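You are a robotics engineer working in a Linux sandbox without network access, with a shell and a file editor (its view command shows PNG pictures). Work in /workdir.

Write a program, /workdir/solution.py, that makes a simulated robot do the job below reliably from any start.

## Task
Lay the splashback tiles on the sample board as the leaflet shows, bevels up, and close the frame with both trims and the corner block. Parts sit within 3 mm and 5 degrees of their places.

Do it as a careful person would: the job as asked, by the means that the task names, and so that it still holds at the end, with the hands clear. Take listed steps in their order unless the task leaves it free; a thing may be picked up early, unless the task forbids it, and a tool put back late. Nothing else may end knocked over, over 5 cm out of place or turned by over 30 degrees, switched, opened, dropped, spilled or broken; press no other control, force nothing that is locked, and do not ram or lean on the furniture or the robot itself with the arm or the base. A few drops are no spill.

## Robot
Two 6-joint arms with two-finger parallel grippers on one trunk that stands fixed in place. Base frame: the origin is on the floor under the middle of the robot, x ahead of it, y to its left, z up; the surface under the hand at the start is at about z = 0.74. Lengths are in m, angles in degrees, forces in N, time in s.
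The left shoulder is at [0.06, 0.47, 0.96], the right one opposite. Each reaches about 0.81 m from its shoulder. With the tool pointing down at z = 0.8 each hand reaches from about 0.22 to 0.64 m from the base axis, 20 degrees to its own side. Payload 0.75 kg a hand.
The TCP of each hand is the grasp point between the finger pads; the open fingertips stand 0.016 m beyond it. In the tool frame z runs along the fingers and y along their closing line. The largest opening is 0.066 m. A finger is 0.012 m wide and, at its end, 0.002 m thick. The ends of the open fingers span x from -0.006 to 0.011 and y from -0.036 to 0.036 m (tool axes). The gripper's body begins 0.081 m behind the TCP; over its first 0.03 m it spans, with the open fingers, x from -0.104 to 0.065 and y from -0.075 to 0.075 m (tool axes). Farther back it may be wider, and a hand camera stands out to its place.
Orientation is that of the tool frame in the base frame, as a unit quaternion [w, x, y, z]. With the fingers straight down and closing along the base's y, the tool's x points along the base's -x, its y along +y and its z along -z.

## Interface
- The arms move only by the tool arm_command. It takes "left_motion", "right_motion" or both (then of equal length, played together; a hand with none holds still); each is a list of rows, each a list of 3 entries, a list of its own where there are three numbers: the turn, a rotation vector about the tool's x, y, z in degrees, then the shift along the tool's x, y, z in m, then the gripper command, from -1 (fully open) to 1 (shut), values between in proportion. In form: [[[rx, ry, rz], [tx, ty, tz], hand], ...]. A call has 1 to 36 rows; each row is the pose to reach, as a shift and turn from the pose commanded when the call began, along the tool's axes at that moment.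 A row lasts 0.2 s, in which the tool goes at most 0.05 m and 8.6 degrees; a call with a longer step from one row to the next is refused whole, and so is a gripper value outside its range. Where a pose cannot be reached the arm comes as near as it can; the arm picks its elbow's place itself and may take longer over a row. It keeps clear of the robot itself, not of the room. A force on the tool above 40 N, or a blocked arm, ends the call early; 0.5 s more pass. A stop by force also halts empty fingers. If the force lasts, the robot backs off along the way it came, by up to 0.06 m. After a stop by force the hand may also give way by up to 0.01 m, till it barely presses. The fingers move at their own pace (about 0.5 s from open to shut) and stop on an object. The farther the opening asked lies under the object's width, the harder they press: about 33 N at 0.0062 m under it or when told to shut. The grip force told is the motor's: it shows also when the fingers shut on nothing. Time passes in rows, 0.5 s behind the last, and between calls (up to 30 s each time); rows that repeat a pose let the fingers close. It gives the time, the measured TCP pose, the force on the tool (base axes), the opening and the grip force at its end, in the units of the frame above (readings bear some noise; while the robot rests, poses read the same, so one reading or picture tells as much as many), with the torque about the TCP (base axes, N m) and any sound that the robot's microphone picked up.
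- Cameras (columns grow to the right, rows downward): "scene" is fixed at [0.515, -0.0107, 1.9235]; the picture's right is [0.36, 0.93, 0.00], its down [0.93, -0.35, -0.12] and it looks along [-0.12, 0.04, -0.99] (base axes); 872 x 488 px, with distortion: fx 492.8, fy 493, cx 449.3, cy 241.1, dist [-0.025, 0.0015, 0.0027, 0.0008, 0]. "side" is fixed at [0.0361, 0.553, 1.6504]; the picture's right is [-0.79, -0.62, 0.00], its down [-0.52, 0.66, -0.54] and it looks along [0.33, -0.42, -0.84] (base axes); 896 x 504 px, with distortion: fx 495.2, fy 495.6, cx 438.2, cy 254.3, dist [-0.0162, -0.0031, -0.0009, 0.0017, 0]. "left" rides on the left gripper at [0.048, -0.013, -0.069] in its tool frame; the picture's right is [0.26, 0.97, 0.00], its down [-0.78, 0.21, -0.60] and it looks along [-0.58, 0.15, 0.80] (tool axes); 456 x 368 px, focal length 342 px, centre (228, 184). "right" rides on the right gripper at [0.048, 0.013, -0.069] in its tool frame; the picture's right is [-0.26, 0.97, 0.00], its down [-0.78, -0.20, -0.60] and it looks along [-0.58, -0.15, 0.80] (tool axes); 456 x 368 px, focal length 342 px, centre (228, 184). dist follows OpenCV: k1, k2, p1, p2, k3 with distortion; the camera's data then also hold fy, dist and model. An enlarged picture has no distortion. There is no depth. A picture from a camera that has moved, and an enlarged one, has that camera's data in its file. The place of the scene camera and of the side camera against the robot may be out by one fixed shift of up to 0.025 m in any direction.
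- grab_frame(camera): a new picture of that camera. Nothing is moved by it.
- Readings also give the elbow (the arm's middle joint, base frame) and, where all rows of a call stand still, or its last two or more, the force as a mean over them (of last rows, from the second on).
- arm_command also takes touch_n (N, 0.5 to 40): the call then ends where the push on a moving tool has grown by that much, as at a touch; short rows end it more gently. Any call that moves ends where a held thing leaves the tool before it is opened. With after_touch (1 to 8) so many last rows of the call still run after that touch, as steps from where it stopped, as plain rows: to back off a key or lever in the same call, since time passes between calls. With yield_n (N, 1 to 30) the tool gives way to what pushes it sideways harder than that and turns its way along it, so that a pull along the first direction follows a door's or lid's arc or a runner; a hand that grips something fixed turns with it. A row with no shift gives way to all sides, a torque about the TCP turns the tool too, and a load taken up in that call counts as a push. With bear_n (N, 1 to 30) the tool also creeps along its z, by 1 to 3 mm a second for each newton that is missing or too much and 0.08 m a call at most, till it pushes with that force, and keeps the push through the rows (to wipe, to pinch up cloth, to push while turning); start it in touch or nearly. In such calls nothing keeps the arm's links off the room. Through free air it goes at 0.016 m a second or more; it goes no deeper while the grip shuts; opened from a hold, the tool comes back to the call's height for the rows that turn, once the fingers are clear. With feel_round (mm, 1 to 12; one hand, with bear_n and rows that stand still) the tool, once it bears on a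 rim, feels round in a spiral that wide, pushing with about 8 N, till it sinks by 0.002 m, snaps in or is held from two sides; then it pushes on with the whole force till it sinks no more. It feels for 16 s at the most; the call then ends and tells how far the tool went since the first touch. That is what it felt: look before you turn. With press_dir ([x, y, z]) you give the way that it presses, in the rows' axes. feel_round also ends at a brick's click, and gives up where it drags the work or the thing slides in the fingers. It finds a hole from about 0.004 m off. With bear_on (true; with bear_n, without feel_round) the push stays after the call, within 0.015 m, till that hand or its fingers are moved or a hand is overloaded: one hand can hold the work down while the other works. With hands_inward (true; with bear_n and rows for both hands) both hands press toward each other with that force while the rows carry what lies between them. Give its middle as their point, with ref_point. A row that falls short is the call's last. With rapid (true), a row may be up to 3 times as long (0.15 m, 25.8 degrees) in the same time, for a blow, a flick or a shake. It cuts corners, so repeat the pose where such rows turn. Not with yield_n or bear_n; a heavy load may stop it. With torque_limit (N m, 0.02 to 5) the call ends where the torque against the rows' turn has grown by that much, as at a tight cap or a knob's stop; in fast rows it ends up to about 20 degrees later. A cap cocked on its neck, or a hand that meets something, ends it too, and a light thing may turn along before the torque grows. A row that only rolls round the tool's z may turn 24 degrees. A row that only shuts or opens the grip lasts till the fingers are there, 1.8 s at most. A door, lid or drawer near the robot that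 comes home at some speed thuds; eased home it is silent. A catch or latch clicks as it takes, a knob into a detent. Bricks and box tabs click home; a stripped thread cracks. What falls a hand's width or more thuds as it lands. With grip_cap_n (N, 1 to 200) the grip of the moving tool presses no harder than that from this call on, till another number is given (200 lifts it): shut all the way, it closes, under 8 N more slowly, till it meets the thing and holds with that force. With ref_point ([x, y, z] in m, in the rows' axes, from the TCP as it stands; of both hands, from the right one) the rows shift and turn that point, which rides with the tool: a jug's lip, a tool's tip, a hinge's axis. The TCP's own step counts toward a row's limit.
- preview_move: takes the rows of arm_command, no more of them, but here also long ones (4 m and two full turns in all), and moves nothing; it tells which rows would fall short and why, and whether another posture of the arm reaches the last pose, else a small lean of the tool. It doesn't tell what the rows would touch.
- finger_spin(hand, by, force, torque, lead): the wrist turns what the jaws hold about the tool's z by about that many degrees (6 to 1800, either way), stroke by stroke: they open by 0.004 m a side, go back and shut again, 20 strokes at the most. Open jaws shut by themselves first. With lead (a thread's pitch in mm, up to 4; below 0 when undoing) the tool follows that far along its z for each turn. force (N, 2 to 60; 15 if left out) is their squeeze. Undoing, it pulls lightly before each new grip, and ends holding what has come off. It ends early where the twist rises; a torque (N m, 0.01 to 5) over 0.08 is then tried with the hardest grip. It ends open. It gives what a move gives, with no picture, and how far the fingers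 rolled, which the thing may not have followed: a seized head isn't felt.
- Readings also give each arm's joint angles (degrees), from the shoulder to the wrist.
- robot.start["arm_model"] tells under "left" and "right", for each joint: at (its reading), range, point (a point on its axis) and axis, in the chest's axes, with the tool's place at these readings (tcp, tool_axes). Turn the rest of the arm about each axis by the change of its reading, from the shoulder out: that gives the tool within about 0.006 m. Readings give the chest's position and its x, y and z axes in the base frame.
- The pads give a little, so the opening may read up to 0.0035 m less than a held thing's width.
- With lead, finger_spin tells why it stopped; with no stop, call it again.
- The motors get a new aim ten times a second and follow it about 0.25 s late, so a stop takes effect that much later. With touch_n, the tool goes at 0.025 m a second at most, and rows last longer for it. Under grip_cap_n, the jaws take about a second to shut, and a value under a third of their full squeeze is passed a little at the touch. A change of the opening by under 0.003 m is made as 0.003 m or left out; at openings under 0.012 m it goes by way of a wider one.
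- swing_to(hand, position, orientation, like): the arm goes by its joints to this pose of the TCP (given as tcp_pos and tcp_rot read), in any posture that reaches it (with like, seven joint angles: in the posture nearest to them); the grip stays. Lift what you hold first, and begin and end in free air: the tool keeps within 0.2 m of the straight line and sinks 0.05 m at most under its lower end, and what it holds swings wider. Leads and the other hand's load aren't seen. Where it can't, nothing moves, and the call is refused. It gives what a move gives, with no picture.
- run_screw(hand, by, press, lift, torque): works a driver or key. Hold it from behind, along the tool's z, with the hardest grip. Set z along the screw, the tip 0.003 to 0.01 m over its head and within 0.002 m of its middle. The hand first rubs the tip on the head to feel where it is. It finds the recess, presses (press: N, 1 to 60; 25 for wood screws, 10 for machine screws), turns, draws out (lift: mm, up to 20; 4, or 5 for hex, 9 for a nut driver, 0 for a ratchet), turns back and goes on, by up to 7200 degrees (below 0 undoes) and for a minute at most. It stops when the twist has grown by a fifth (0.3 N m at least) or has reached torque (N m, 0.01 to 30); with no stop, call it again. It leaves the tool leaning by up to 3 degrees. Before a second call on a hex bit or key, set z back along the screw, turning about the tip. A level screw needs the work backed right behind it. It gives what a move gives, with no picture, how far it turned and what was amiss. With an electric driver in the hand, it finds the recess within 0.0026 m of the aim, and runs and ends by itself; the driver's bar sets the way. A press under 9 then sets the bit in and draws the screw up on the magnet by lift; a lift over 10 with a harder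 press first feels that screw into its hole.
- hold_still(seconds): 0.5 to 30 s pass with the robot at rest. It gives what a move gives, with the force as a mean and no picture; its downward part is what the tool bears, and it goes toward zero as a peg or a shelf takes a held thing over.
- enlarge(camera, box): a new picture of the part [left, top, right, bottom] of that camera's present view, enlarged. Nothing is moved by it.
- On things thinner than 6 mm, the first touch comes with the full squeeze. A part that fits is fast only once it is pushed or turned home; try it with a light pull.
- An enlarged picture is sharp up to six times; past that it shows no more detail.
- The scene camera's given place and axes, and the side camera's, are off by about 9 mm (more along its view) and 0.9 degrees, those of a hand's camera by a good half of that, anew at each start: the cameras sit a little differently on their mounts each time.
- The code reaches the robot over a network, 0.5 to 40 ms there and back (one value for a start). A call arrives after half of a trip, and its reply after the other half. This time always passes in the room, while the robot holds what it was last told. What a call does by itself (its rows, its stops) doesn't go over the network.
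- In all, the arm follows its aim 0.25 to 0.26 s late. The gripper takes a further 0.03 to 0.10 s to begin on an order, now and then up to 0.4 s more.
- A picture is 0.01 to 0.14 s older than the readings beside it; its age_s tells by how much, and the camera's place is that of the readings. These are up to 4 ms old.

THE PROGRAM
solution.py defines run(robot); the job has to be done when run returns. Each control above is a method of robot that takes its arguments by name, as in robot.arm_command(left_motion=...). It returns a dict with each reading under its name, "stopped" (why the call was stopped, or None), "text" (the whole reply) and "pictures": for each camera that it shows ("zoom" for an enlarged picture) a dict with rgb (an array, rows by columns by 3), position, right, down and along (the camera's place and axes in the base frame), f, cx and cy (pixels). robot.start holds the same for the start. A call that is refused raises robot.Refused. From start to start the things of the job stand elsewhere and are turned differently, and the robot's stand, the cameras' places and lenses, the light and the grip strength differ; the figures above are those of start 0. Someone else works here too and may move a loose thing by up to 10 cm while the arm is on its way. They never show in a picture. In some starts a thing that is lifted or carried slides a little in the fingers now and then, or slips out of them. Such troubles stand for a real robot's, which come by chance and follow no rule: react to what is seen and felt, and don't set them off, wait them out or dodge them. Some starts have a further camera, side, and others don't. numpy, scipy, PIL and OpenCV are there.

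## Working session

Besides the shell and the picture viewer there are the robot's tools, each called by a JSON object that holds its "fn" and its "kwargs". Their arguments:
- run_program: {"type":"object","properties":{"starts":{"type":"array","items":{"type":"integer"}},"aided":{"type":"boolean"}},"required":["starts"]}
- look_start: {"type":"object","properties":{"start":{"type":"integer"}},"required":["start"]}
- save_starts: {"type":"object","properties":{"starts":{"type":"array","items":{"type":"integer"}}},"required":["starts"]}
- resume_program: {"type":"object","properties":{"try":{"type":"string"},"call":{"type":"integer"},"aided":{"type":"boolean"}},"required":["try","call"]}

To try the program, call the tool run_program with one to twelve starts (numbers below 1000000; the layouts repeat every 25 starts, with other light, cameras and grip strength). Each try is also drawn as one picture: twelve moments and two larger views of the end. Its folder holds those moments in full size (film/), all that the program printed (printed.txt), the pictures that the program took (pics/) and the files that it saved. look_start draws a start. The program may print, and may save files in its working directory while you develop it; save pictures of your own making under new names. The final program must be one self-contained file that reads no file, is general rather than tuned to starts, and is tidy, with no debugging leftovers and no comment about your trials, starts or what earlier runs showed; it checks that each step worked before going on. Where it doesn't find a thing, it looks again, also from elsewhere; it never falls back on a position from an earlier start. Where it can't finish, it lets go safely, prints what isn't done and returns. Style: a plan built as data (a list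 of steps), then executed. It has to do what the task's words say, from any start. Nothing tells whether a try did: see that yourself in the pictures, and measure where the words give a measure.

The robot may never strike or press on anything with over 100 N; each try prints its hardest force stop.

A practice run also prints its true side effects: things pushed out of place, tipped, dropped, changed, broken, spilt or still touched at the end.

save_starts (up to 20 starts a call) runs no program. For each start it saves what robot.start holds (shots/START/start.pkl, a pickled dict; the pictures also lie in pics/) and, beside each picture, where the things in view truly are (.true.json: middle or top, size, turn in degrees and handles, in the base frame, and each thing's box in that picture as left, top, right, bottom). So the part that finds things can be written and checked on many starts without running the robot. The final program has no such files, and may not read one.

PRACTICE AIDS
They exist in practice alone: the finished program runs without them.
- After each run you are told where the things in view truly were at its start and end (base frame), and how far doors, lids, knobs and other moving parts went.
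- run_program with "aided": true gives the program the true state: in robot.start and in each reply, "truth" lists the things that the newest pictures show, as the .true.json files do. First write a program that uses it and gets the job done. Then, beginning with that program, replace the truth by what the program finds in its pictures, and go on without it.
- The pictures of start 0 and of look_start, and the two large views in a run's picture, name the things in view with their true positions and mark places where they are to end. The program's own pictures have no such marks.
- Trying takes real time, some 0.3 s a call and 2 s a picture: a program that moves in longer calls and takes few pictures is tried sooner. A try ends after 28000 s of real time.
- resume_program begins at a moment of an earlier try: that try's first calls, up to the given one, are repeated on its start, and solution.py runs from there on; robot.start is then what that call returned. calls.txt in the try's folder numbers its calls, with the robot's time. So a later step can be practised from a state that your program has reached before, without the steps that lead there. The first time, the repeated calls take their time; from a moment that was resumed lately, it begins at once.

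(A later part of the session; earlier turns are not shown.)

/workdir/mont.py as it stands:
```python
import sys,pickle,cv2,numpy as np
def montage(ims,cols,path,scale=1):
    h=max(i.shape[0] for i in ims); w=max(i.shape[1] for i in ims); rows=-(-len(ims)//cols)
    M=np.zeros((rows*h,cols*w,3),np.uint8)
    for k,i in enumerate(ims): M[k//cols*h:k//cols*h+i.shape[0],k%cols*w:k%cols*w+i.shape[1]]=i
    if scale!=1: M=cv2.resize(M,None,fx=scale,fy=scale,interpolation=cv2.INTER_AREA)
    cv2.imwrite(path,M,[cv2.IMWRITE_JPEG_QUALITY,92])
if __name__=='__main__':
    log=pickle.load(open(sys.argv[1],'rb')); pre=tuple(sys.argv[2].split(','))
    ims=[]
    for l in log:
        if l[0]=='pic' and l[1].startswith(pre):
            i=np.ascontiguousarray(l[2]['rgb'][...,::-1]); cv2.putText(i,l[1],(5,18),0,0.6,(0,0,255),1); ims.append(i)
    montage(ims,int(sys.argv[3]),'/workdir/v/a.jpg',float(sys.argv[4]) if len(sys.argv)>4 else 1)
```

```bash
cd /workdir && cat src/e_fingers.py src/f_kin.py src/g_arm.py
```

```text
# ---------------------------------------------------------------- the fingers in their camera

TIP = np.array([3.3, 0, 15.7]) * MM
# Outline of a finger as its camera sees it, as (x, y beyond its pad, z) in the tool frame.
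FINGER_OUTLINE = np.array([(16.3, 19.7, -25), (8.2, 1.7, 15.7), (8.2, 0, 15.7),
                           (-1.7, 0, 15.7), (-16.3, 4.1, -25)]) * MM
FINGER_ROOT = np.array([(x, y, -58) for x in (-30, 34) for y in (1, 32)]) * MM


def finger(points, sign, width):
    return (points + (0, width / 2, 0)) * (1, sign, 1)


def outline_stations(width):
    """Points along both fingers' outlines, their directions, and the side that faces outward."""
    points, along, signs = [], [], []
    for sign in (-1, 1):
        corners = finger(FINGER_OUTLINE, sign, width)
        for k, count in ((0, 14), (2, 10), (3, 14)):
            shares = np.linspace(0.12, 0.88, count)[:, None]
            points.append(corners[k] + shares * (corners[k + 1] - corners[k]))
            along.append(np.tile(unit(corners[k + 1] - corners[k]), (count, 1)))
            signs.append(np.full(count, sign))
    return np.concatenate(points), np.concatenate(along), np.concatenate(signs)


def outline_profile(view, mount, width, steps):
    """Brightness across the fingers' outlines, from inside to outside."""
    points, along, signs = outline_stations(width)
    pixels = view.project(mount, points)
    tangent = unit(view.project(mount, points + along * MM) - pixels)
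    normal = np.c_[-tangent[:, 1], tangent[:, 0]] * signs[:, None]
    track = pixels[:, None] + normal[:, None] * steps[None, :, None]
    brightness = sum(view.sample(track + t * tangent[:, None]) for t in (-1, 0, 1)).mean(-1) / 3
    return points, pixels, normal, brightness, view.shows(track).all(1)


def fit_mount(shots, nominal):
    """The camera's pose in the tool frame, from (view, opening) pairs, and the share that fits."""
    def contrast(mount):
        profiles = [outline_profile(view, mount, width, np.array([-5.0, 5.0])) for view, width in shots]
        return sum(np.clip(np.log((b[shown, 1] + 10) / (b[shown, 0] + 10)), -1, 1).sum()
                   for _, _, _, b, shown in profiles)

    offsets = itertools.product(np.arange(-12, 13, 2) * MM, np.arange(-12, 13, 2) * MM, (-8 * MM, 0, 8 * MM))
    mount = max((shifted(nominal, nominal[:3, :3] @ offset) for offset in offsets), key=contrast)
    information = np.diag(spread(5, 5, 0.5, 0.5) ** -2.0)
    for reach in (12, 8, 4, 3, 3):
        steps = np.arange(-reach - 1, reach + 1.1, 0.25)
        matrix, pull, fits = information.copy(), -information @ difference(mount, nominal), []
        for view, width in shots:
            points, pixels, normal, brightness, shown = outline_profile(view, mount, width, steps)
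            rise = cv2.GaussianBlur(brightness[:, 8:] - brightness[:, :-8], (7, 1), 1.5)
            dark = brightness[:, :1] + 15
            found = steps[4:-4][np.argmax(rise / (brightness[:, :-8] + 60), 1)]
            clear = shown & (rise.max(1) > 0.4 * dark[:, 0])
            jacobian = np.array([((view.project(nudged(mount, step), points) - pixels) * normal).sum(1) / 1e-5
                                 for step in np.eye(6) * 1e-5]).T
            weight = clear / (1 + (found / (reach / 2)) ** 2) ** 2
            matrix += jacobian.T @ (jacobian * weight[:, None])
            pull += jacobian.T @ (weight * found)
            fits.append(clear & (np.abs(found) < 1.2))
        mount = nudged(mount, np.linalg.solve(matrix, pull))
    return mount, np.mean(fits)


def hide_fingers(view, mount, width):
    margins = np.array(list(itertools.product((-1, 1), repeat=3))) * 0.7 * MM
    back = FINGER_OUTLINE[3:] + ((0, 2 * MM, 0), (0, 15 * MM, 0))
    for sign in (-1, 1):
        hull = finger(np.vstack([FINGER_OUTLINE, back, FINGER_ROOT]), sign, width)
        points = (hull[:, None] + margins).reshape(-1, 3)
        view.hide(mount, points)


# ---------------------------------------------------------------- arm kinematics

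UPPER_ARM, FOREARM, WRIST_TO_TCP = 0.30585, 0.3, 0.19973
TOOL_IN_WRIST = np.array([[0, 0, 1.0], [0, 1, 0], [-1, 0, 0]])
SHOULDERS = {"left": np.array([0.06, 0.47, 0.96]), "right": np.array([0.06, -0.47, 0.96])}


def chain(side, q):
    """Elbow, wrist and tool pose. Joints: azimuth, shoulder, elbow, roll, pitch, roll; zero is straight ahead."""
    rotation = rot_z(q[0]) @ rot_y(q[1])
    elbow = SHOULDERS[side] + rotation[:, 0] * UPPER_ARM
    rotation = rotation @ rot_y(q[2])
    wrist = elbow + rotation[:, 0] * FOREARM
    rotation = rotation @ rot_x(q[3]) @ rot_y(q[4]) @ rot_x(q[5])
    return elbow, wrist, frame(rotation @ TOOL_IN_WRIST, wrist + rotation[:, 0] * WRIST_TO_TCP)


def forward(side, q):
    return chain(side, q)[2]


def joints_for(side, pose):
    """Elbow-up joint angles; beyond reach the elbow comes out as zero."""
    wrist = pose[:3, 3] - WRIST_TO_TCP * pose[:3, 2] - SHOULDERS[side]
    bend = np.arccos(np.clip((wrist @ wrist - UPPER_ARM ** 2 - FOREARM ** 2) / (2 * UPPER_ARM * FOREARM), -1, 1))
    lift = -np.arctan2(wrist[2], np.hypot(*wrist[:2])) \
        - np.arctan2(FOREARM * np.sin(bend), UPPER_ARM + FOREARM * np.cos(bend))
    azimuth = np.arctan2(wrist[1], wrist[0])
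    m = (rot_z(azimuth) @ rot_y(lift + bend)).T @ pose[:3, :3] @ TOOL_IN_WRIST.T
    return np.array([azimuth, lift, bend, np.arctan2(m[1, 0], -m[2, 0]),
                     np.arccos(np.clip(m[0, 0], -1, 1)), np.arctan2(m[0, 1], m[0, 2])])


def camera_mount(side):
    """Where the hand's camera is said to sit in the tool frame."""
    s = 1 if side == "right" else -1
    axes = np.array([(-0.2568 * s, 0.9665, 0), (-0.7751, -0.2061 * s, -0.5973), (-0.5773, -0.1533 * s, 0.802)])
    return frame(Rotation.from_matrix(axes.T).as_matrix(), (47.8 * MM, 12.7 * MM * s, -69.65 * MM))


def rates(function, values):
    """How the pose that the function gives changes with each of the values."""
    pose = function(values)
    return np.array([difference(function(values + step), pose) / 1e-6 for step in np.eye(len(values)) * 1e-6]).T


def friction_band(q):
    """Reading minus command of each joint: the middle of its range of rest, and half its width."""
    upper, fore = np.cos(q[1]), np.cos(q[1] + q[2])
    hand = fore * np.cos(q[4]) - np.sin(q[1] + q[2]) * np.sin(q[4]) * np.cos(q[3])
    elbow = 4.1 * fore + 0.9 * hand
    shoulder = 6.95 * upper + elbow
    return (np.array([0, 0.137 * shoulder, 0.1 * elbow, 0, 0.4 * hand, 0]) * DEG,
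            np.array([0.13, 0.1 * shoulder, 0.35, 0.14, 0.25, 0.2]) * DEG)


# ---------------------------------------------------------------- one arm

OPEN = 66 * MM
JOINT_ZERO = np.array([0, 78.77, 11.23, 0, 0, 0]) * DEG
JOINT_SIGN = {"left": np.array([-1, 1, 1, -1, 1, -1]), "right": np.ones(6)}
# What may part the true tool from the read one: joint zeros, the base, the fingers, and a local rest.
LOCAL_SPREAD = spread(0.7, 0.5, 0.15, 0.15)
ERROR_SPREAD = np.r_[np.array([1.5, 0.8, 0.8, 2.2, 2.2, 2.2]) * DEG, np.array([25, 25, 4]) * MM,
                     0.3 * DEG, 0.3 * DEG, spread(1, 1.5, 0.3, 0.3), LOCAL_SPREAD]


def between(start, end, share):
    return nudged(start, difference(end, start) * share)


class Arm:
    """Keeps track of an arm's command, friction and errors; poses are true ones, in the room."""

    def __init__(self, robot, side):
        self.robot, self.side = robot, side
        self.mount = camera_mount(side)
        self.errors, self.doubt = np.zeros(len(ERROR_SPREAD)), np.diag(ERROR_SPREAD ** 2)
        self.edges = np.zeros((2, 6))
        self.sense = np.zeros(6)
        self.opening = OPEN
        self.read(robot.start)
        self.aim = self.q - friction_band(self.q)[0]
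        self.looked_at = self.q

    def read(self, reply):
        side = self.side
        q = np.radians(reply[f"{side}_joint angles"])[[0, 1, 3, 4, 5, 6]] * JOINT_SIGN[side] - JOINT_ZERO
        miss = reply[f"{side}_tcp_pos"] - forward(side, q)[:3, 3]
        self.q = q + np.linalg.pinv(rates(lambda v: forward(side, v), q)[:3]) @ miss
        self.width, self.stopped = reply[f"{side}_gripper_width"], reply.get("stopped")
        self.reply = reply

    def tool_at(self, q, errors=None):
        e = self.errors if errors is None else errors
        base = frame(turn([e[9], e[10], 0]), SHOULDERS[self.side] + e[6:9])
        tool = shifted(forward(self.side, q + e[:6]), -SHOULDERS[self.side]) @ nudged(np.eye(4), e[11:17])
        return nudged(base @ tool, e[17:])

    def joints_at(self, pose):
        e = self.errors
        base = frame(turn([e[9], e[10], 0]), SHOULDERS[self.side] + e[6:9])
        tool = inverse(base) @ nudged(pose, -e[17:]) @ inverse(nudged(np.eye(4), e[11:17]))
        return joints_for(self.side, shifted(tool, SHOULDERS[self.side])) - e[:6]

    @property
    def tool(self):
        return self.tool_at(self.q)

    def expected_camera(self, view):
        """The pose of the hand's camera for this view, its covariance, and its rates over the errors."""
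        q = self.q + np.linalg.pinv(rates(lambda v: forward(self.side, v), self.q), 0.02) @ difference(
            view.given @ inverse(camera_mount(self.side)), forward(self.side, self.q))
        kept = np.r_[np.ones(17), np.full(6, np.exp(-np.linalg.norm(q - self.looked_at) / (40 * DEG)))]
        self.errors, self.looked_at = self.errors * kept, q
        self.doubt = self.doubt * np.outer(kept, kept) + np.diag((1 - kept ** 2) * ERROR_SPREAD ** 2)
        change = rates(lambda e: self.tool_at(q, e) @ self.mount, self.errors)
        covariance = change @ self.doubt @ change.T + np.diag(spread(0.15, 0.15, 0.04, 0.04) ** 2)
        return self.tool_at(q) @ self.mount, covariance, change

    def learn(self, expected, found):
        """Takes in where a fit, begun from expected_camera, has found the camera."""
        camera, covariance, change = expected
        gain = self.doubt @ change.T @ np.linalg.inv(covariance)
        self.errors = self.errors + gain @ difference(found.camera, camera)
        self.doubt = self.doubt - gain @ (covariance - found.covariance) @ gain.T

    def lag(self, q, sense):
        middle, half = friction_band(q)
        return middle - sense * half + np.where(sense > 0, self.edges[0], self.edges[1]) * np.abs(sense)

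    def send(self, aims, opening=None, **options):
        """Plays joint commands as rows, splitting any that is too long."""
        self.opening = self.opening if opening is None else opening
        grip = float(np.clip(1 - 2 * self.opening / OPEN, -1, 1))
        steps = []
        for last, aim in zip([self.aim] + list(aims), aims):
            step = difference(forward(self.side, aim), forward(self.side, last))
            count = int(max(np.linalg.norm(step[:3]) / 0.046, np.linalg.norm(step[3:]) / (8 * DEG))) + 1
            steps += [last + (aim - last) * (k + 1) / count for k in range(count)]
        for first in range(0, len(steps), 36):
            origin = inverse(forward(self.side, self.aim))
            moves = [origin @ forward(self.side, aim) for aim in steps[first:first + 36]]
            rows = [[np.degrees(turn_vector(m[:3, :3])).tolist(), m[:3, 3].tolist(), grip] for m in moves]
            self.read(self.robot.arm_command(**{f"{self.side}_motion": rows}, **options))
            self.aim = steps[first:first + 36][-1]
            if self.stopped:
                self.aim = self.q - friction_band(self.q)[0]
                return

    def follow(self, path, opening=None, free=True, start=None, **options):
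        """Runs along a path of joint angles, with each command set beyond its joint's friction."""
        aims, start = [], self.q if start is None else start
        for last, q in zip([start] + list(path), path):
            self.sense = np.where(np.abs(q - last) > 0.03 * DEG, np.sign(q - last), self.sense)
            aims.append(q - self.lag(q, self.sense))
        self.send(aims, opening, **options)
        if free and not self.stopped:
            moved = (self.q - start) * self.sense > 0.3 * DEG
            surprise = np.clip(self.q - path[-1], -0.6 * DEG, 0.6 * DEG) * moved * 0.3
            self.edges += surprise * np.array([self.sense > 0, self.sense < 0])

    def line(self, poses, speed, start=None):
        """Joint angles along straight lines through the poses, easing into the last one."""
        path, start = [], self.tool if start is None else start
        for end in poses:
            step = difference(end, start)
            length = max(np.linalg.norm(step[:3]), np.linalg.norm(step[3:]) * 0.15)
            shares = np.linspace(0, 1, int(length / (speed * 0.2)) + 2)[1:]
            if end is poses[-1]:
                shares = 1 - (1 - np.linspace(0, 1, len(shares) + 2)[1:]) ** 1.5
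            path += [self.joints_at(between(start, end, share)) for share in shares]
            start = end
        return path

    def glide(self, *poses, speed=0.06, **options):
        self.follow(self.line(poses, speed), **options)

    def swing(self, pose):
        x, y, z, w = Rotation.from_matrix(pose[:3, :3]).as_quat()
        self.read(self.robot.swing_to(hand=self.side, position=pose[:3, 3].tolist(), orientation=[w, x, y, z]))
        self.aim, self.sense = joints_for(self.side, pose), np.zeros(6)
```

```bash
cd /workdir && cat x_common.py x2.py devlib.py t1.py mont2.py
```

```text
import pickle, time
np.set_printoptions(precision=2, suppress=True, linewidth=190)
LOG=[]
K6=np.array([1e3,1e3,1e3,1/DEG,1/DEG,1/DEG])
DOWN=np.diag([-1.,1,-1])
def hand(tip, yaw, tilt=0.0):
    """fingers lean toward heading yaw; tilt>0 camera down"""
    R=rot_z(yaw)@rot_y(-tilt)@DOWN
    return frame(R, np.asarray(tip)-R@TIP)
def oracle(robot,s):
    cam,W=pickle.load(open(f'/workdir/v/tworld{s}.pkl','rb'))
    things=[Thing(*w) for w in pickle.load(open('/workdir/v/bworld.pkl','rb'))[s]]
    return cam,things
def park(A):
    s=1 if A.side=='left' else -1
    A.swing(frame(rot_z(-s*90*DEG)@DOWN,(0.08,0.2*s,1.02)))
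def travel(A,pose,opening=None):
    q=A.joints_at(pose); n=int(max(np.abs(q-A.q).max()/(6*DEG),np.linalg.norm(pose[:3,3]-A.tool[:3,3])/0.03))+3
    sh=np.linspace(0,1,n+1)[1:]; sh=0.5*sh+0.5*(1-np.cos(sh*np.pi))/2
    A.follow([A.q+(q-A.q)*k for k in sh],opening)
def shot(A):
    return A.robot.grab_frame(camera=A.side)['pictures'][A.side]
def look(A,things,doubts={},rough=False,tag=''):
    p=shot(A); v=View(p); hide_fingers(v,A.mount,A.width); ex=A.expected_camera(v); c=ex[0]
    if rough:
        c=align_roughly(v,c,things); F=fit([v],c,np.diag(spread(15,15,3,3)**2),things,{},(20,12,8,4,2,2))
        H=np.linalg.inv(F.covariance); P=np.linalg.inv(ex[1]); C=np.linalg.inv(H+P)
        F.camera=nudged(c:=ex[0],C@H@difference(F.camera,c)); F.covariance=C
    else: F=fit([v],c,ex[1],things,doubts,(14,8,4,2,2))
    share=sum(F.matched.values())/max(1,sum(F.stations.values()))
    if share>0.6: A.learn(ex,F)
    print('  look',tag,round(share,2),difference(F.camera@inverse(A.mount),ex[0]@inverse(A.mount))*K6)
    LOG.append(('pic',tag,p,F.camera,[(t.kind,t.pose.copy()) for t in things],A.mount,A.width)); return F
def calibrate(A,things,b):
    s=1 if A.side=='left' else -1
    P=hand((b[0]-0.26,b[1]-0.15+s*0.1,0.94),0); A.swing(P); shots=[]
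    for w in (0.033,OPEN):
        A.send([A.aim]*3,w); shots.append((View(shot(A)),A.width))
    A.mount,ok=fit_mount(shots,camera_mount(A.side)); print('mount',ok,difference(A.mount,camera_mount(A.side))*K6)
    look(A,things,rough=True)
    az=np.arctan2(b[1]-0.15-SHOULDERS[A.side][1],b[0]-0.2)
    for dy,yaw,tilt in ((0.12,az+1.2,0.1),(0.15,az+2.5,-0.4),(0.25,az-0.5,0.4),(0.1,az-1.5,0.2)):
        travel(A,hand((b[0]-0.19,b[1]-0.15+s*dy,0.84),yaw,tilt)); look(A,things,rough=True)
    print('errors',A.errors[:6]/DEG,A.errors[6:9]/MM,A.errors[9:11]/DEG,A.errors[11:17]*K6)
def tip(A): return apply(A.tool,TIP)
def show(A,tag,goal=None):
    print(tag,A.reply['clock'],'tip',tip(A)*1e3,'' if goal is None else difference(A.tool,goal)*K6,'F',A.reply[A.side+'_contact_force'],'w',A.width,A.stopped or '')
def where(t): return np.r_[t.place*1e3,yaw_of(t.pose)/DEG]
def fetch(A,things,t,goal,tilt=25*DEG,flip=0):
    yaw=wrap(yaw_of(t.pose),np.pi); G=hand(t.place+(0,0,4*MM),yaw,tilt)
    travel(A,shifted(G,(0,0,0.07)),OPEN); look(A,things,{t:spread(2,.1,.1,2)},tag='hover')
    G=hand(t.place+(0,0,4*MM),wrap(yaw_of(t.pose),np.pi),tilt)
    A.glide(G); A.send([A.aim]*4,0.04); held=inverse(A.tool)@t.pose
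    A.glide(shifted(G,(0,0,0.05))); P=goal@inverse(held)
    travel(A,shifted(P,(0,0,0.04))); t.pose=A.tool@held; look(A,things,{t:spread(2,2,2,2)},tag='above')
    held=inverse(A.tool)@t.pose; P=goal@inverse(held)
    A.glide(shifted(P,(0,0,-2*MM)),free=False); A.send([A.aim]*3,0.058); t.pose=goal.copy()
    A.glide(shifted(P,(0,0,0.04))); look(A,things,{t:spread(3,.2,.1,3)},tag='laid')
def refind(A,things,t,moved,tag='re'):
    best=None; p=shot(A); v=View(p); hide_fingers(v,A.mount,A.width); ex=A.expected_camera(v)
    for k in (1,0.6,0.2):
        t2=Thing(t.kind,shifted(t.pose,moved*(k,k,0))); th=[x if x is not t else t2 for x in things]
        F=fit([v],ex[0],ex[1],th,{t2:spread(8,.1,.1,5)},(20,12,8,4,2,2))
        if best is None or F.matched[t2]>best[0]: best=(F.matched[t2],F.share(t2),t2.pose,F)
        if F.share(t2)>0.8: break
    t.pose=best[2]; A.learn(ex,best[3]); LOG.append(('pic',tag,p,best[3].camera,[(t.kind,t.pose.copy()) for t in things],A.mount,A.width)); return best[1]
def run(robot):
    cam,things=oracle(robot,8); b=things[0].place
    L,R=Arm(robot,'left'),Arm(robot,'right'); park(L); park(R); A=R
    try:
        calibrate(A,things,b)
        t=min(things[1:],key=lambda t:np.linalg.norm(t.place[:2]-(0.352,-0.283)))
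        fetch(A,things,t,flat(b[0]-0.11,b[1]-0.19,TABLE_Z+SLAB,90*DEG))
        for depth,tilt in((10,20),(16,20),(10,35),(10,0)):
          for a in (0,180,90,270):
            az=np.arctan2(*(t.place-SHOULDERS['right'])[1::-1]); top=t.place+(0,0,TILE_HEIGHT+5*MM*np.sin(tilt*DEG))
            if tilt==0 and np.linalg.norm((top-SHOULDERS['right'])[:2])>0.575: print('skip'); continue
            d=heading(az+a*DEG); H=hand(top,az,tilt*DEG); travel(A,shifted(H,(0,0,0.03)),0.0); w0=where(t)
            A.glide(H); t0=tip(A)
            P=shifted(H,(0,0,-depth*MM)); A.glide(P,free=False); rec=[(A.q,A.aim,A.sense,A.reply['right_contact_force'],tip(A),A.edges.copy())]
            for k in range(3):
                D=shifted(P,d*0.012); A.follow(A.line([D],0.02,P),free=False,start=A.joints_at(P)); P=D; rec.append((A.q,A.aim,A.sense,A.reply['right_contact_force'],tip(A),A.edges.copy()))
                print('   ',k,(A.q-A.aim-A.lag(A.q,A.sense))/DEG,A.sense,(tip(A)-t0)@rot_z(az)*1e3,np.array(A.reply['right_contact_force'])@rot_z(az))
            moved=tip(A)-t0; LOG.append(('drag',depth,tilt,a,az,rec))
            A.glide(shifted(A.tool,(0,0,0.035))); A.send([A.aim]*2,OPEN); s=refind(A,things,t,moved)
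            m=where(t)-w0; print(depth,tilt,a,'tile',m[:3]@rot_z(az),m[3].round(1),round(s,2))
    finally: pickle.dump(LOG,open('log.pkl','wb'))
import glob,pickle,json,os
for _f in sorted(glob.glob('/workdir/src/*.py')): exec(compile(open(_f).read(),_f,'exec'))
np.set_printoptions(precision=2,suppress=True,linewidth=170)
from mont import montage
def overlay(view,camera,things,reach=3,scale=1):
    im=np.ascontiguousarray(view.rgb[...,::-1]).astype(np.uint8)
    im[view.clear==0]=im[view.clear==0]//2+np.uint8([60,0,60])
    im=cv2.resize(im,None,fx=scale,fy=scale,interpolation=cv2.INTER_CUBIC)
    e=find_edges(view,camera,things,reach)
    if len(e.owner)==0: return im
    poses=np.array([t.pose for t in things]); P=np.einsum('nij,nj->ni',poses[e.owner,:3,:3],e.local)+poses[e.owner,:3,3]
    px=view.project(camera,P); miss=((px-e.pixel)*e.normal).sum(1)
    for p,m,w in zip(px,miss,e.weight):
        c=(0,255,0) if (w>0.15 and abs(m)<1.2) else (0,0,255)
        cv2.circle(im,tuple(np.int32(np.round(((p+0.5)*scale-0.5)*16)).tolist()),14,c,-1,cv2.LINE_AA,4)
    return im
def truth(s):
    th={}
    for f in glob.glob(f'/workdir/shots/{s%25}/pics/*.true.json'):
        for t in json.load(open(f))['things']: th[(t['name'],tuple(t['centre']))]=t
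    return list(th.values())
from devlib import *
import time
ims=[]
for s in (8,12,22,3):
    log=pickle.load(open(f'runs/006_start{s}/log.pkl','rb'))
    V={l[1]:View(l[2]) for l in log if l[0]=='pic' and l[1][0] in 'bzc'}
    cam=V['board'].given; t0=time.time()
    m=TableMap(list(V.values()),cam,(0.14,-0.7),(0.9,0.7))
    sc,x,y,yaw=m.search('blue',(DEPTH+TRIM_WIDTH,SPAN+TRIM_WIDTH),np.arange(-10,11,2)*DEG)[0]
    board=Thing('board',flat(x,y,TABLE_Z,yaw)@flat((DEPTH+TRIM_WIDTH)/2,(SPAN+TRIM_WIDTH)/2,0)); things=[board]
    print(s,round(sc,2),x,y)
    for kind,tint,n in(('grey tile','neutral',9),('half tile','neutral',4),('green tile','green',1),('long trim','oak',1),('short trim','oak',1),('corner block','brass',1)):
        sh=SHAPES[kind]; ok=np.ones(m.known.shape,np.uint8)
        for t in things: m.paint(ok,t.pose if t is not board else t.pose@flat(-DEPTH/2,-SPAN/2,0),np.add(t.shape.size[:2],0.008),0)
        r=m.search(tint,sh.size,np.arange(0,sh.period,min(10*DEG,0.008/sh.size[0])),ok>0,n+1)
        print(' ',kind,np.array([a[0] for a in r]))
        things+=[Thing(kind,flat(a[1],a[2],TABLE_Z,a[3])) for a in r[:n]]
    t1=time.time()
    cov=np.diag(np.array([.01,.01,.02,1*DEG,1*DEG,1*DEG])**2)
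    F=fit([V[k] for k in V if k[0]!='c'],cam,cov,things,{t:spread(10,0.01,0.01,5) for t in things},(8,5,3,2,2))
    print('  t',t1-t0,time.time()-t1,difference(F.camera,cam)*[1e3,1e3,1e3,57.3,57.3,57.3],np.sqrt(np.diag(F.covariance))*[1e3,1e3,1e3,57.3,57.3,57.3],np.array([F.share(t) for t in things]))
    tr=np.array([t['centre'][:2] for t in truth(s)]); E=np.array([t.place[:2] for t in things[1:-1]])
    G=np.array([tr[np.argmin(np.linalg.norm(tr-e,axis=1))] for e in E])
    A,_=cv2.estimateAffinePartial2D(E,G,ransacReprojThreshold=0.02); res=E@A[:,:2].T+A[:,2]-G
    print('  scale',np.hypot(*A[0,:2]),'res mm',np.abs(res).max()*1e3,res.std()*1e3)
    pickle.dump((F.camera,[(t.kind,t.pose) for t in things]),open(f'v/world{s}.pkl','wb'))
    if s in(22,3): ims+=[overlay(V[k],F.camera,things) for k in('c0','z3')]
montage(ims,2,'v/a.jpg')
from devlib import *
import sys
log=pickle.load(open(sys.argv[1],'rb')); pre=tuple(sys.argv[2].split(',')); ims=[]
for l in log:
    if l[0]=='pic' and l[1].startswith(pre):
        v=View(l[2])
        if len(l)>3:
            if len(l)>5: hide_fingers(v,l[5],l[6])
            i=overlay(v,l[3],[Thing(*w) for w in l[4]])
        else: i=np.ascontiguousarray(l[2]['rgb'][...,::-1])
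        cv2.putText(i,l[1],(5,18),0,0.6,(0,0,255),1); ims.append(i)
a=int(sys.argv[5]) if len(sys.argv)>5 else 0; b=int(sys.argv[6]) if len(sys.argv)>6 else a+16
montage(ims[a:b],int(sys.argv[3]),'/workdir/v/a.jpg',float(sys.argv[4]) if len(sys.argv)>4 else 1); print(len(ims))
```

View /workdir/start0/pics/000_scene.png

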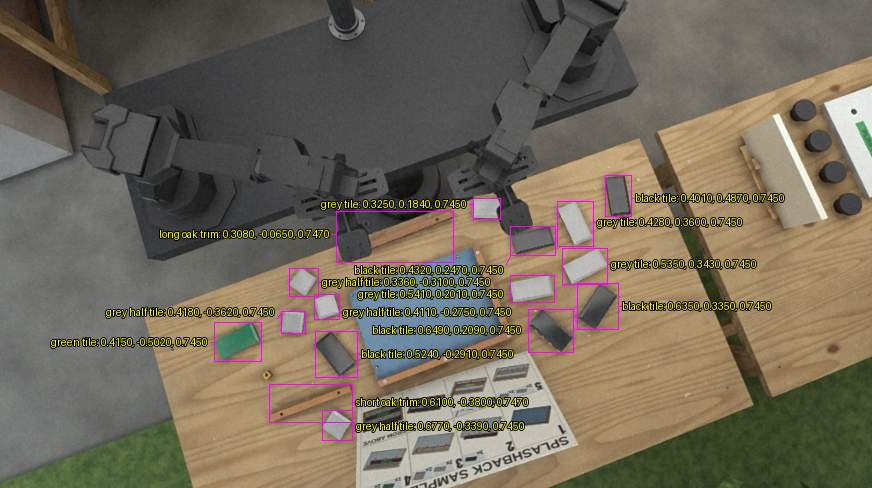

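```bash
cd /workdir && cat t9.py t14.py lib0.py mont.py; ls runs runs/010* v | head -80; cat runs/010*/printed.txt | head -120
```

```text
from devlib import *
for s in range(25):
    st=pickle.load(open(f'shots/{s}/start.pkl','rb')); out=[]
    for t in truth(s):
        if 'tile' not in t['name'] and 'trim' not in t['name']: continue
        c=np.array(t['centre']); best=9
        for side in SHOULDERS:
            for yaw in np.radians(t['yaw']+np.arange(0,360,90 if 'half' in t['name'] else 180)):
                for tilt in np.radians([0,15,25,35]):
                    off=0.005 if 'half' in t['name'] else 0.015
                    tip=c-heading(yaw)*off; w=tip-0.2154*(heading(yaw)*np.sin(tilt)-UP*np.cos(tilt))
                    best=min(best,np.linalg.norm(w-SHOULDERS[side]))
        if best>0.595: out.append(f"{t['name'][:9]}({c[0]:.2f},{c[1]:.2f}) r={min(np.linalg.norm((c-S)[:2]) for S in SHOULDERS.values()):.3f} w={best:.3f}")
    print(s,list(st['pictures']),len(truth(s)),out)
print(st.keys())
from devlib import *
import lib0
B={}
for s in range(25):
    st=pickle.load(open(f'shots/{s}/start.pkl','rb')); c=dict(st['pictures']['scene'])
    K=np.array([[c['f'],0,c['cx']],[0,c['fy'],c['cy']],[0,0,1]]); K2=K.copy(); K2[1,1]=c['f']
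    c['rgb']=cv2.undistort(c['rgb'],K,np.array(c['dist']),None,K2); v=View(c)
    T=[t for t in json.load(open(f'shots/{s}/pics/000_scene.true.json'))['things'] if 'tile' in t['name'] and 'box' in t]
    P=np.array([t['centre'] for t in T]); U=np.array([[(t['box'][0]+t['box'][2])/2,(t['box'][1]+t['box'][3])/2] for t in T])
    ray=v.rays(v.given,U); G=v.given[:3,3]+ray*((0.745-v.given[2,3])/ray[:,2:])
    A,_=cv2.estimateAffine2D(G[:,:2].copy(),P[:,:2].copy(),ransacReprojThreshold=0.008)
    m=TableMap([v],v.given,(0.14,-0.7),(0.9,0.7))
    sc,x,y,yaw=m.search('blue',(DEPTH+TRIM_WIDTH,SPAN+TRIM_WIDTH),[0])[0]
    p=A@[x,y,1]+[(DEPTH+TRIM_WIDTH)/2,(SPAN+TRIM_WIDTH)/2]; B[s]=p
    r=min(np.hypot(p[0]-0.05-0.06,p[1]-0.149-e) for e in(-.47,.47))
    print(s,round(sc,2),np.round(p,3).tolist(),round(r,3),np.round(c['position'],2))
pickle.dump(B,open('v/boards.pkl','wb'))
import numpy as np, cv2, pickle, time
from scipy.spatial.transform import Rotation as Rot
def rv(v): return Rot.from_rotvec(v).as_matrix()
def lg(R): return Rot.from_matrix(R).as_rotvec()
def T(R,p):
    M=np.eye(4); M[:3,:3]=R; M[:3,3]=p; return M
def qR(q): return Rot.from_quat([q[1],q[2],q[3],q[0]]).as_matrix()
def Rq(R):
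    q=Rot.from_matrix(R).as_quat(); return [float(q[3]),float(q[0]),float(q[1]),float(q[2])]
DOWN=np.diag([-1.,1,-1])
def tool(p,yaw=0,tilt=0,taz=0):
    """yaw about z from DOWN; tilt: fingers point outward along azimuth taz"""
    a=np.radians(taz)
    return T(rv(np.radians(tilt)*np.array([np.sin(a),-np.cos(a),0]))@rv([0,0,np.radians(yaw)])@DOWN,p)
class Arm:
    def __init__(s,robot,side,log):
        s.r=robot; s.side=side; s.log=log; s.last=robot.start; s.cmd=s.pose(); s.grip=-1
    def pose(s): return T(qR(s.last[s.side+'_tcp_rot']),s.last[s.side+'_tcp_pos'])
    def rows(s,poses,grip=None,**kw):
        if grip is not None: s.grip=grip
        for i in range(0,len(poses),36):
            ch=poses[i:i+36]; I=np.linalg.inv(s.cmd); rows=[]
            for P in ch:
                D=I@P; rows.append([np.degrees(lg(D[:3,:3])).tolist(),D[:3,3].tolist(),float(s.grip)])
            s.last=s.r.arm_command(**{s.side+'_motion':rows},**kw); s.cmd=ch[-1].copy()
            s.log.append(('move',s.side,s.cmd.copy(),{k:v for k,v in s.last.items() if k!='pictures'}))
            if s.last['stopped']: print('STOP',s.last['stopped']); break
        return s.last
    def line(s,P,step=0.04,ang=7,hold=0,A=None):
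        A=s.cmd if A is None else A; w=lg(A[:3,:3].T@P[:3,:3]); d=P[:3,3]-A[:3,3]
        n=max(1,int(np.ceil(max(np.linalg.norm(d)/step,np.degrees(np.linalg.norm(w))/ang))))
        return [T(A[:3,:3]@rv(w*k/n),A[:3,3]+d*k/n) for k in range(1,n+1)]+[P]*hold
    def go(s,P,step=0.04,ang=7,hold=0,grip=None,**kw): return s.rows(s.line(P,step,ang,hold),grip,**kw)
    def swing(s,P,like=None):
        kw={} if like is None else dict(like=like)
        s.last=s.r.swing_to(hand=s.side,position=P[:3,3].tolist(),orientation=Rq(P[:3,:3]),**kw); s.cmd=P.copy()
        s.log.append(('swing',s.side,s.cmd.copy(),{k:v for k,v in s.last.items() if k!='pictures'}))
        return s.last
    def err(s):
        P=s.pose(); return np.round((P[:3,3]-s.cmd[:3,3])*1000,1),np.round(np.degrees(lg(P[:3,:3]@s.cmd[:3,:3].T)),2)
    def show(s,tag=''):
        print(tag,s.last['clock'],*s.err(),s.last[s.side+'_contact_force'],s.last[s.side+'_joint angles'],s.last[s.side+'_gripper_width'])
def proj(c,P):
    d=np.asarray(P)-c['position']; z=d@c['along']; x=(d@c['right'])/z; y=(d@c['down'])/z
    if 'dist' in c:
        k1,k2,p1,p2,k3=c['dist']; r2=x*x+y*y; k=1+k1*r2+k2*r2*r2
        x,y=x*k+2*p1*x*y+p2*(r2+2*x*x), y*k+p1*(r2+2*y*y)+2*p2*x*y
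    return np.stack([c['cx']+c['f']*x,c['cy']+c.get('fy',c['f'])*y],-1)
def zoom(robot,cam,c,pts):
    uv=proj(c,np.array(pts)); lo=uv.min(0); hi=uv.max(0); h,w=c['rgb'].shape[:2]
    box=[int(max(0,lo[0])),int(max(0,lo[1])),int(min(w,hi[0])),int(min(h,hi[1]))]
    return robot.enlarge(camera=cam,box=box)['pictures']['zoom']
def boxpts(c,r): return [np.array(c)+np.array([a*r[0],b*r[1],d*r[2]]) for a in(-1,1) for b in(-1,1) for d in(-1,1)]
UP=np.hypot(0.3,0.05955); FORE=0.3; HAND=0.1997; BEND=np.arctan2(0.05955,0.3)
def Rx(a): return rv([a,0,0])
def Ry(a): return rv([0,a,0])
def Rz(a): return rv([0,0,a])
TOOLM=np.array([[0,0,1.],[0,1,0],[-1,0,0]])  # tool axes in last link (x along fingers)
def shoulder(side): return np.array([0.06,0.47 if side=='left' else -0.47,0.96])
def fk(side,q):
    """q: azimuth, upper-arm elevation (down positive), elbow bend, roll, pitch, roll"""
    R=Rz(q[0])@Ry(q[1]); p=shoulder(side)+R[:,0]*UP
    R=R@Ry(q[2]); p=p+R[:,0]*FORE
    R=R@Rx(q[3])@Ry(q[4])@Rx(q[5])
    return T(R@TOOLM,p+R[:,0]*HAND)
def ik(side,P):
    w=P[:3,3]-HAND*P[:3,2]-shoulder(side); r=np.hypot(w[0],w[1]); d=np.linalg.norm(w)
    c=(d*d-UP*UP-FORE*FORE)/(2*UP*FORE); e=np.arccos(np.clip(c,-1,1))
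    s=-np.arctan2(w[2],r)-np.arctan2(FORE*np.sin(e),UP+FORE*np.cos(e)); a=np.arctan2(w[1],w[0])
    M=(Rz(a)@Ry(s+e)).T@P[:3,:3]@TOOLM.T
    return np.array([a,s,e,np.arctan2(M[1,0],-M[2,0]),np.arccos(M[0,0]),np.arctan2(M[0,1],M[0,2])])
import sys,pickle,cv2,numpy as np
def montage(ims,cols,path,scale=1):
    h=max(i.shape[0] for i in ims); w=max(i.shape[1] for i in ims); rows=-(-len(ims)//cols)
    M=np.zeros((rows*h,cols*w,3),np.uint8)
    for k,i in enumerate(ims): M[k//cols*h:k//cols*h+i.shape[0],k%cols*w:k%cols*w+i.shape[1]]=i
    if scale!=1: M=cv2.resize(M,None,fx=scale,fy=scale,interpolation=cv2.INTER_AREA)
    cv2.imwrite(path,M,[cv2.IMWRITE_JPEG_QUALITY,92])
if __name__=='__main__':
    log=pickle.load(open(sys.argv[1],'rb')); pre=tuple(sys.argv[2].split(','))
    ims=[]
    for l in log:
        if l[0]=='pic' and l[1].startswith(pre):
            i=np.ascontiguousarray(l[2]['rgb'][...,::-1]); cv2.putText(i,l[1],(5,18),0,0.6,(0,0,255),1); ims.append(i)
    montage(ims,int(sys.argv[3]),'/workdir/v/a.jpg',float(sys.argv[4]) if len(sys.argv)>4 else 1)
runs:
003_start1
004_start8
005_start8
006_start12
006_start22
006_start3
006_start8
007_start8
008_start8
009_start8
010_start8

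runs/010_start8:
calls.txt
film
film.png
log.pkl
pics
printed.txt
solution.py

v:
a.jpg
b.jpg
boards.pkl
bworld.pkl
hand.pkl
leaf.png
ortho.jpg
scenes0.jpg
scenes1.jpg
scenes2.jpg
tworld12.pkl
tworld22.pkl
tworld2_12.pkl
tworld2_22.pkl
tworld2_3.pkl
tworld2_8.pkl
tworld3.pkl
tworld8.pkl
world12.pkl
world22.pkl
world3.pkl
world8.pkl
mount 0.9407894736842105 [1.89 3.34 0.27 0.04 0.21 0.19]
  look  0.95 [ 1.14 -1.15 -1.88 -0.55 -0.26 -0.9 ]
  look  0.89 [-0.71  0.33 -1.52  0.28  0.11 -0.13]
  look  0.86 [ 1.08  0.1   0.25 -0.55 -0.21 -0.1 ]
  look  0.92 [1.66 0.71 1.72 0.28 0.16 0.37]
  look  0.92 [-0.53 -0.47  1.28  0.21 -0.1   0.11]
errors [-0.18  0.46 -0.32 -0.62  0.08  0.81] [-2.67  0.36  0.83] [0.05 0.01] [-0.4  -0.08  0.91 -0.14 -0.03  0.02]
  look hover 0.9 [ 0.73 -0.81 -0.07 -0.03  0.05 -0.29]
  look above 0.93 [ 0.4  -0.88  0.43  0.06  0.04 -0.25]
  look laid 0.94 [-0.26 -0.05  0.02  0.07  0.04  0.11]
    0 [-0.03 -0.93  0.    0.04 -0.3  -0.17] [-1.  1. -1.  1.  1. -1.] [18.11 -0.13 -0.3 ] [-13.61  -0.11  12.1 ]
    1 [-0.05 -0.97  0.07  0.03 -0.23 -0.15] [-1.  1. -1.  1.  1. -1.] [29.62 -0.33 -0.15] [-12.8   -0.54  11.1 ]
    2 [-0.06 -0.97  0.16  0.02 -0.34 -0.04] [-1.  1. -1.  1.  1. -1.] [41.5  -0.44 -0.4 ] [-13.44   0.41  11.2 ]
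10 20 0 tile [41.22 -0.76 -0.01] 1.3 0.95
    0 [-0.1  -0.77 -0.37  0.18 -0.33 -0.08] [-1. -1.  1.  1. -1. -1.] [-4.93  0.23  0.6 ] [12.59  0.46 -0.2 ]
    1 [-0.08 -0.79 -0.32  0.18 -0.44 -0.18] [-1. -1.  1.  1. -1. -1.] [-16.72   0.4    0.45] [12.13  0.85 -0.3 ]
    2 [-0.1  -0.74 -0.34  0.19 -0.66 -0.19] [-1. -1.  1.  1. -1. -1.] [-27.89   0.19   0.2 ] [10.88 -0.31  0.5 ]
10 20 180 tile [-21.02  -0.03   0.  ] -0.5 0.93
    0 [-1.17 -0.68 -0.41 -0.29 -0.4  -0.24] [ 1.  1. -1. -1. -1.  1.] [7.4  0.01 0.27] [-8.54 -3.11 11.  ]
    1 [-2.23 -0.65 -0.51 -0.53 -0.27 -0.46] [ 1.  1. -1. -1.  1.  1.] [7.78 0.35 0.38] [-8.04 -4.06  9.  ]
    2 [-1.98 -0.58 -0.67 -0.56 -0.14 -0.27] [ 1.  1. -1. -1.  1.  1.] [ 8.47 15.02  0.38] [-8.74 -4.12  8.8 ]
10 20 90 tile [ 6.18 19.52 -0.  ] 0.2 0.95
    0 [ 0.97 -0.53 -0.67  0.24 -0.3   0.39] [-1.  1. -1.  1. -1. -1.] [ 6.02 -0.9  -0.17] [-7.9  2.3 10.4]
    1 [ 1.87 -0.59 -0.57  0.39 -0.45  0.27] [-1.  1. -1.  1. -1. -1.] [ 6.49 -2.99  0.02] [-4.99  3.57  9.4 ]
    2 [ 1.91 -0.73 -0.27  0.37 -0.6   0.24] [-1.  1. -1.  1.  1. -1.] [  6.17 -14.76  -0.08] [-1.39  3.82  7.4 ]
10 20 270 tile [  5.33 -17.98  -0.01] 1.2 0.96
    0 [-0.07 -1.34 -0.18  0.09 -0.24 -0.29] [ 1.  1. -1.  1.  1. -1.] [20.12  0.51 -0.08] [-14.21  -0.63  15.  ]
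    1 [-0.06 -1.35 -0.06  0.09 -0.39 -0.18] [ 1.  1. -1.  1.  1. -1.] [32.    0.52 -0.21] [-15.76   0.17  15.  ]
    2 [-0.06 -1.12 -0.51  0.08 -0.12 -0.17] [ 1.  1. -1.  1.  1. -1.] [44.54  0.57  0.04] [-16.44  -1.09  14.1 ]
16 20 0 tile [45.24  0.68 -0.01] -0.0 0.93
    0 [ 0.03 -0.94 -0.92  0.2  -0.27  0.  ] [-1. -1.  1.  1. -1. -1.] [-1.82 -0.31  0.42] [14.91 -0.25  1.3 ]
    1 [-0.01 -0.89 -1.05  0.22 -0.23 -0.01] [-1. -1.  1.  1. -1. -1.] [-13.15  -0.75   0.36] [14.74  0.16  0.6 ]
    2 [-0.02 -0.9  -1.04  0.23 -0.49 -0.12] [-1. -1.  1.  1. -1. -1.] [-24.01  -0.89   0.41] [14.05 -0.04  2.1 ]
16 20 180 tile [-20.04  -0.93  -0.  ] -1.2 0.95
    0 [-1.1  -1.01 -0.79 -0.02  0.09 -0.3 ] [ 1.  1.  1. -1. -1.  1.] [ 5.66 -0.14 -0.25] [-14.83  -1.68  16.7 ]
    1 [-1.96 -0.76 -1.29 -0.67  0.34 -0.39] [ 1.  1. -1. -1.  1.  1.] [ 6.89  0.45 -0.22] [-6.91 -4.1  14.5 ]
    2 [-2.91 -0.78 -1.25 -0.84  0.24 -0.47] [ 1.  1. -1. -1.  1.  1.] [ 7.62  1.33 -0.11] [-7.35 -6.61 12.2 ]
16 20 90 tile [5.89 4.64 0.01] 0.9 0.92
    0 [ 0.93 -1.03 -0.68  0.13  0.09  0.25] [-1.  1.  1.  1. -1. -1.] [ 5.87 -0.13 -0.36] [-5.23  1.75 15.1 ]
    1 [ 1.71 -0.7  -1.24  0.6  -0.15  0.1 ] [-1.  1. -1.  1. -1. -1.] [ 8.75 -1.98 -0.26] [-8.32  3.23 12.7 ]
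    2 [ 2.75 -0.66 -1.36  0.59  0.13  0.55] [-1.  1. -1.  1.  1. -1.] [ 8.78 -2.26 -0.28] [-10.87   5.17  11.4 ]
16 20 270 tile [ 7.   -5.22 -0.  ] 0.6 0.94
    0 [ 0.07 -0.64 -0.53 -0.14  0.23  0.42] [ 1.  1. -1.  1.  1.  1.] [16.4   0.26 -0.22] [-13.01  -0.48   8.8 ]
    1 [ 0.06 -0.46 -0.81 -0.17  0.24  0.55] [ 1.  1. -1.  1.  1.  1.] [29.1   0.12 -0.35] [-13.72  -0.54   9.3 ]
    2 [ 0.07 -0.43 -0.89 -0.19  0.35  0.57] [ 1.  1. -1.  1.  1.  1.] [40.88  0.19 -0.1 ] [-14.25  -0.08   9.3 ]
10 35 0 tile [42.72  0.04  0.01] -1.5 0.98
    0 [-0.02 -0.65 -0.24  0.07 -0.62  0.19] [-1. -1.  1.  1. -1. -1.] [-7.14 -0.49  0.09] [12.5  -0.13 -2.8 ]
    1 [-0.02 -0.51 -0.66  0.21 -0.21  0.14] [-1. -1.  1.  1. -1. -1.] [-18.51  -0.32   0.31] [14.05  0.77 -2.6 ]
    2 [-0.04 -0.62 -0.44  0.26 -0.44 -0.01] [-1. -1.  1.  1. -1. -1.] [-30.57  -0.44   0.36] [11.95  0.46 -2.7 ]
10 35 180 tile [-17.99   0.03   0.01] -1.2 0.88
    0 [-0.95 -0.65 -0.16 -0.23 -0.65 -0.05] [ 1.  1.  1. -1. -1.  1.] [ 4.23  0.06 -0.23] [-7.17 -1.64  9.5 ]
    1 [-1.28 -0.54 -0.56 -0.37 -0.12  0.06] [ 1.  1. -1. -1.  1.  1.] [4.62 7.88 0.05] [-9.63 -2.83  6.6 ]
    2 [-1.3  -0.49 -0.65 -0.44 -0.07  0.11] [ 1.  1. -1. -1.  1.  1.] [ 5.06 19.58 -0.05] [-8.7  -2.97  7.1 ]
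10 35 90 tile [ 4.04 19.53  0.01] 1.0 1.0
    0 [ 1.01 -0.65 -0.29 -0.24 -0.33  0.46] [-1.  1.  1.  1. -1. -1.] [ 3.92 -0.31 -0.09] [1.9  1.66 9.3 ]
    1 [ 1.83 -0.65 -0.33 -0.04 -0.27  0.38] [-1.  1. -1.  1.  1. -1.] [ 4.29 -2.28  0.09] [-5.76  3.31  7.6 ]
    2 [ 1.57 -0.47 -0.62 -0.14 -0.2   0.48] [-1.  1. -1.  1.  1. -1.] [  5.26 -17.63  -0.21] [-5.11  2.99  6.4 ]
10 35 270 tile [  5.41 -17.59   0.  ] -0.7 0.96
skip
skip
skip
skip
```

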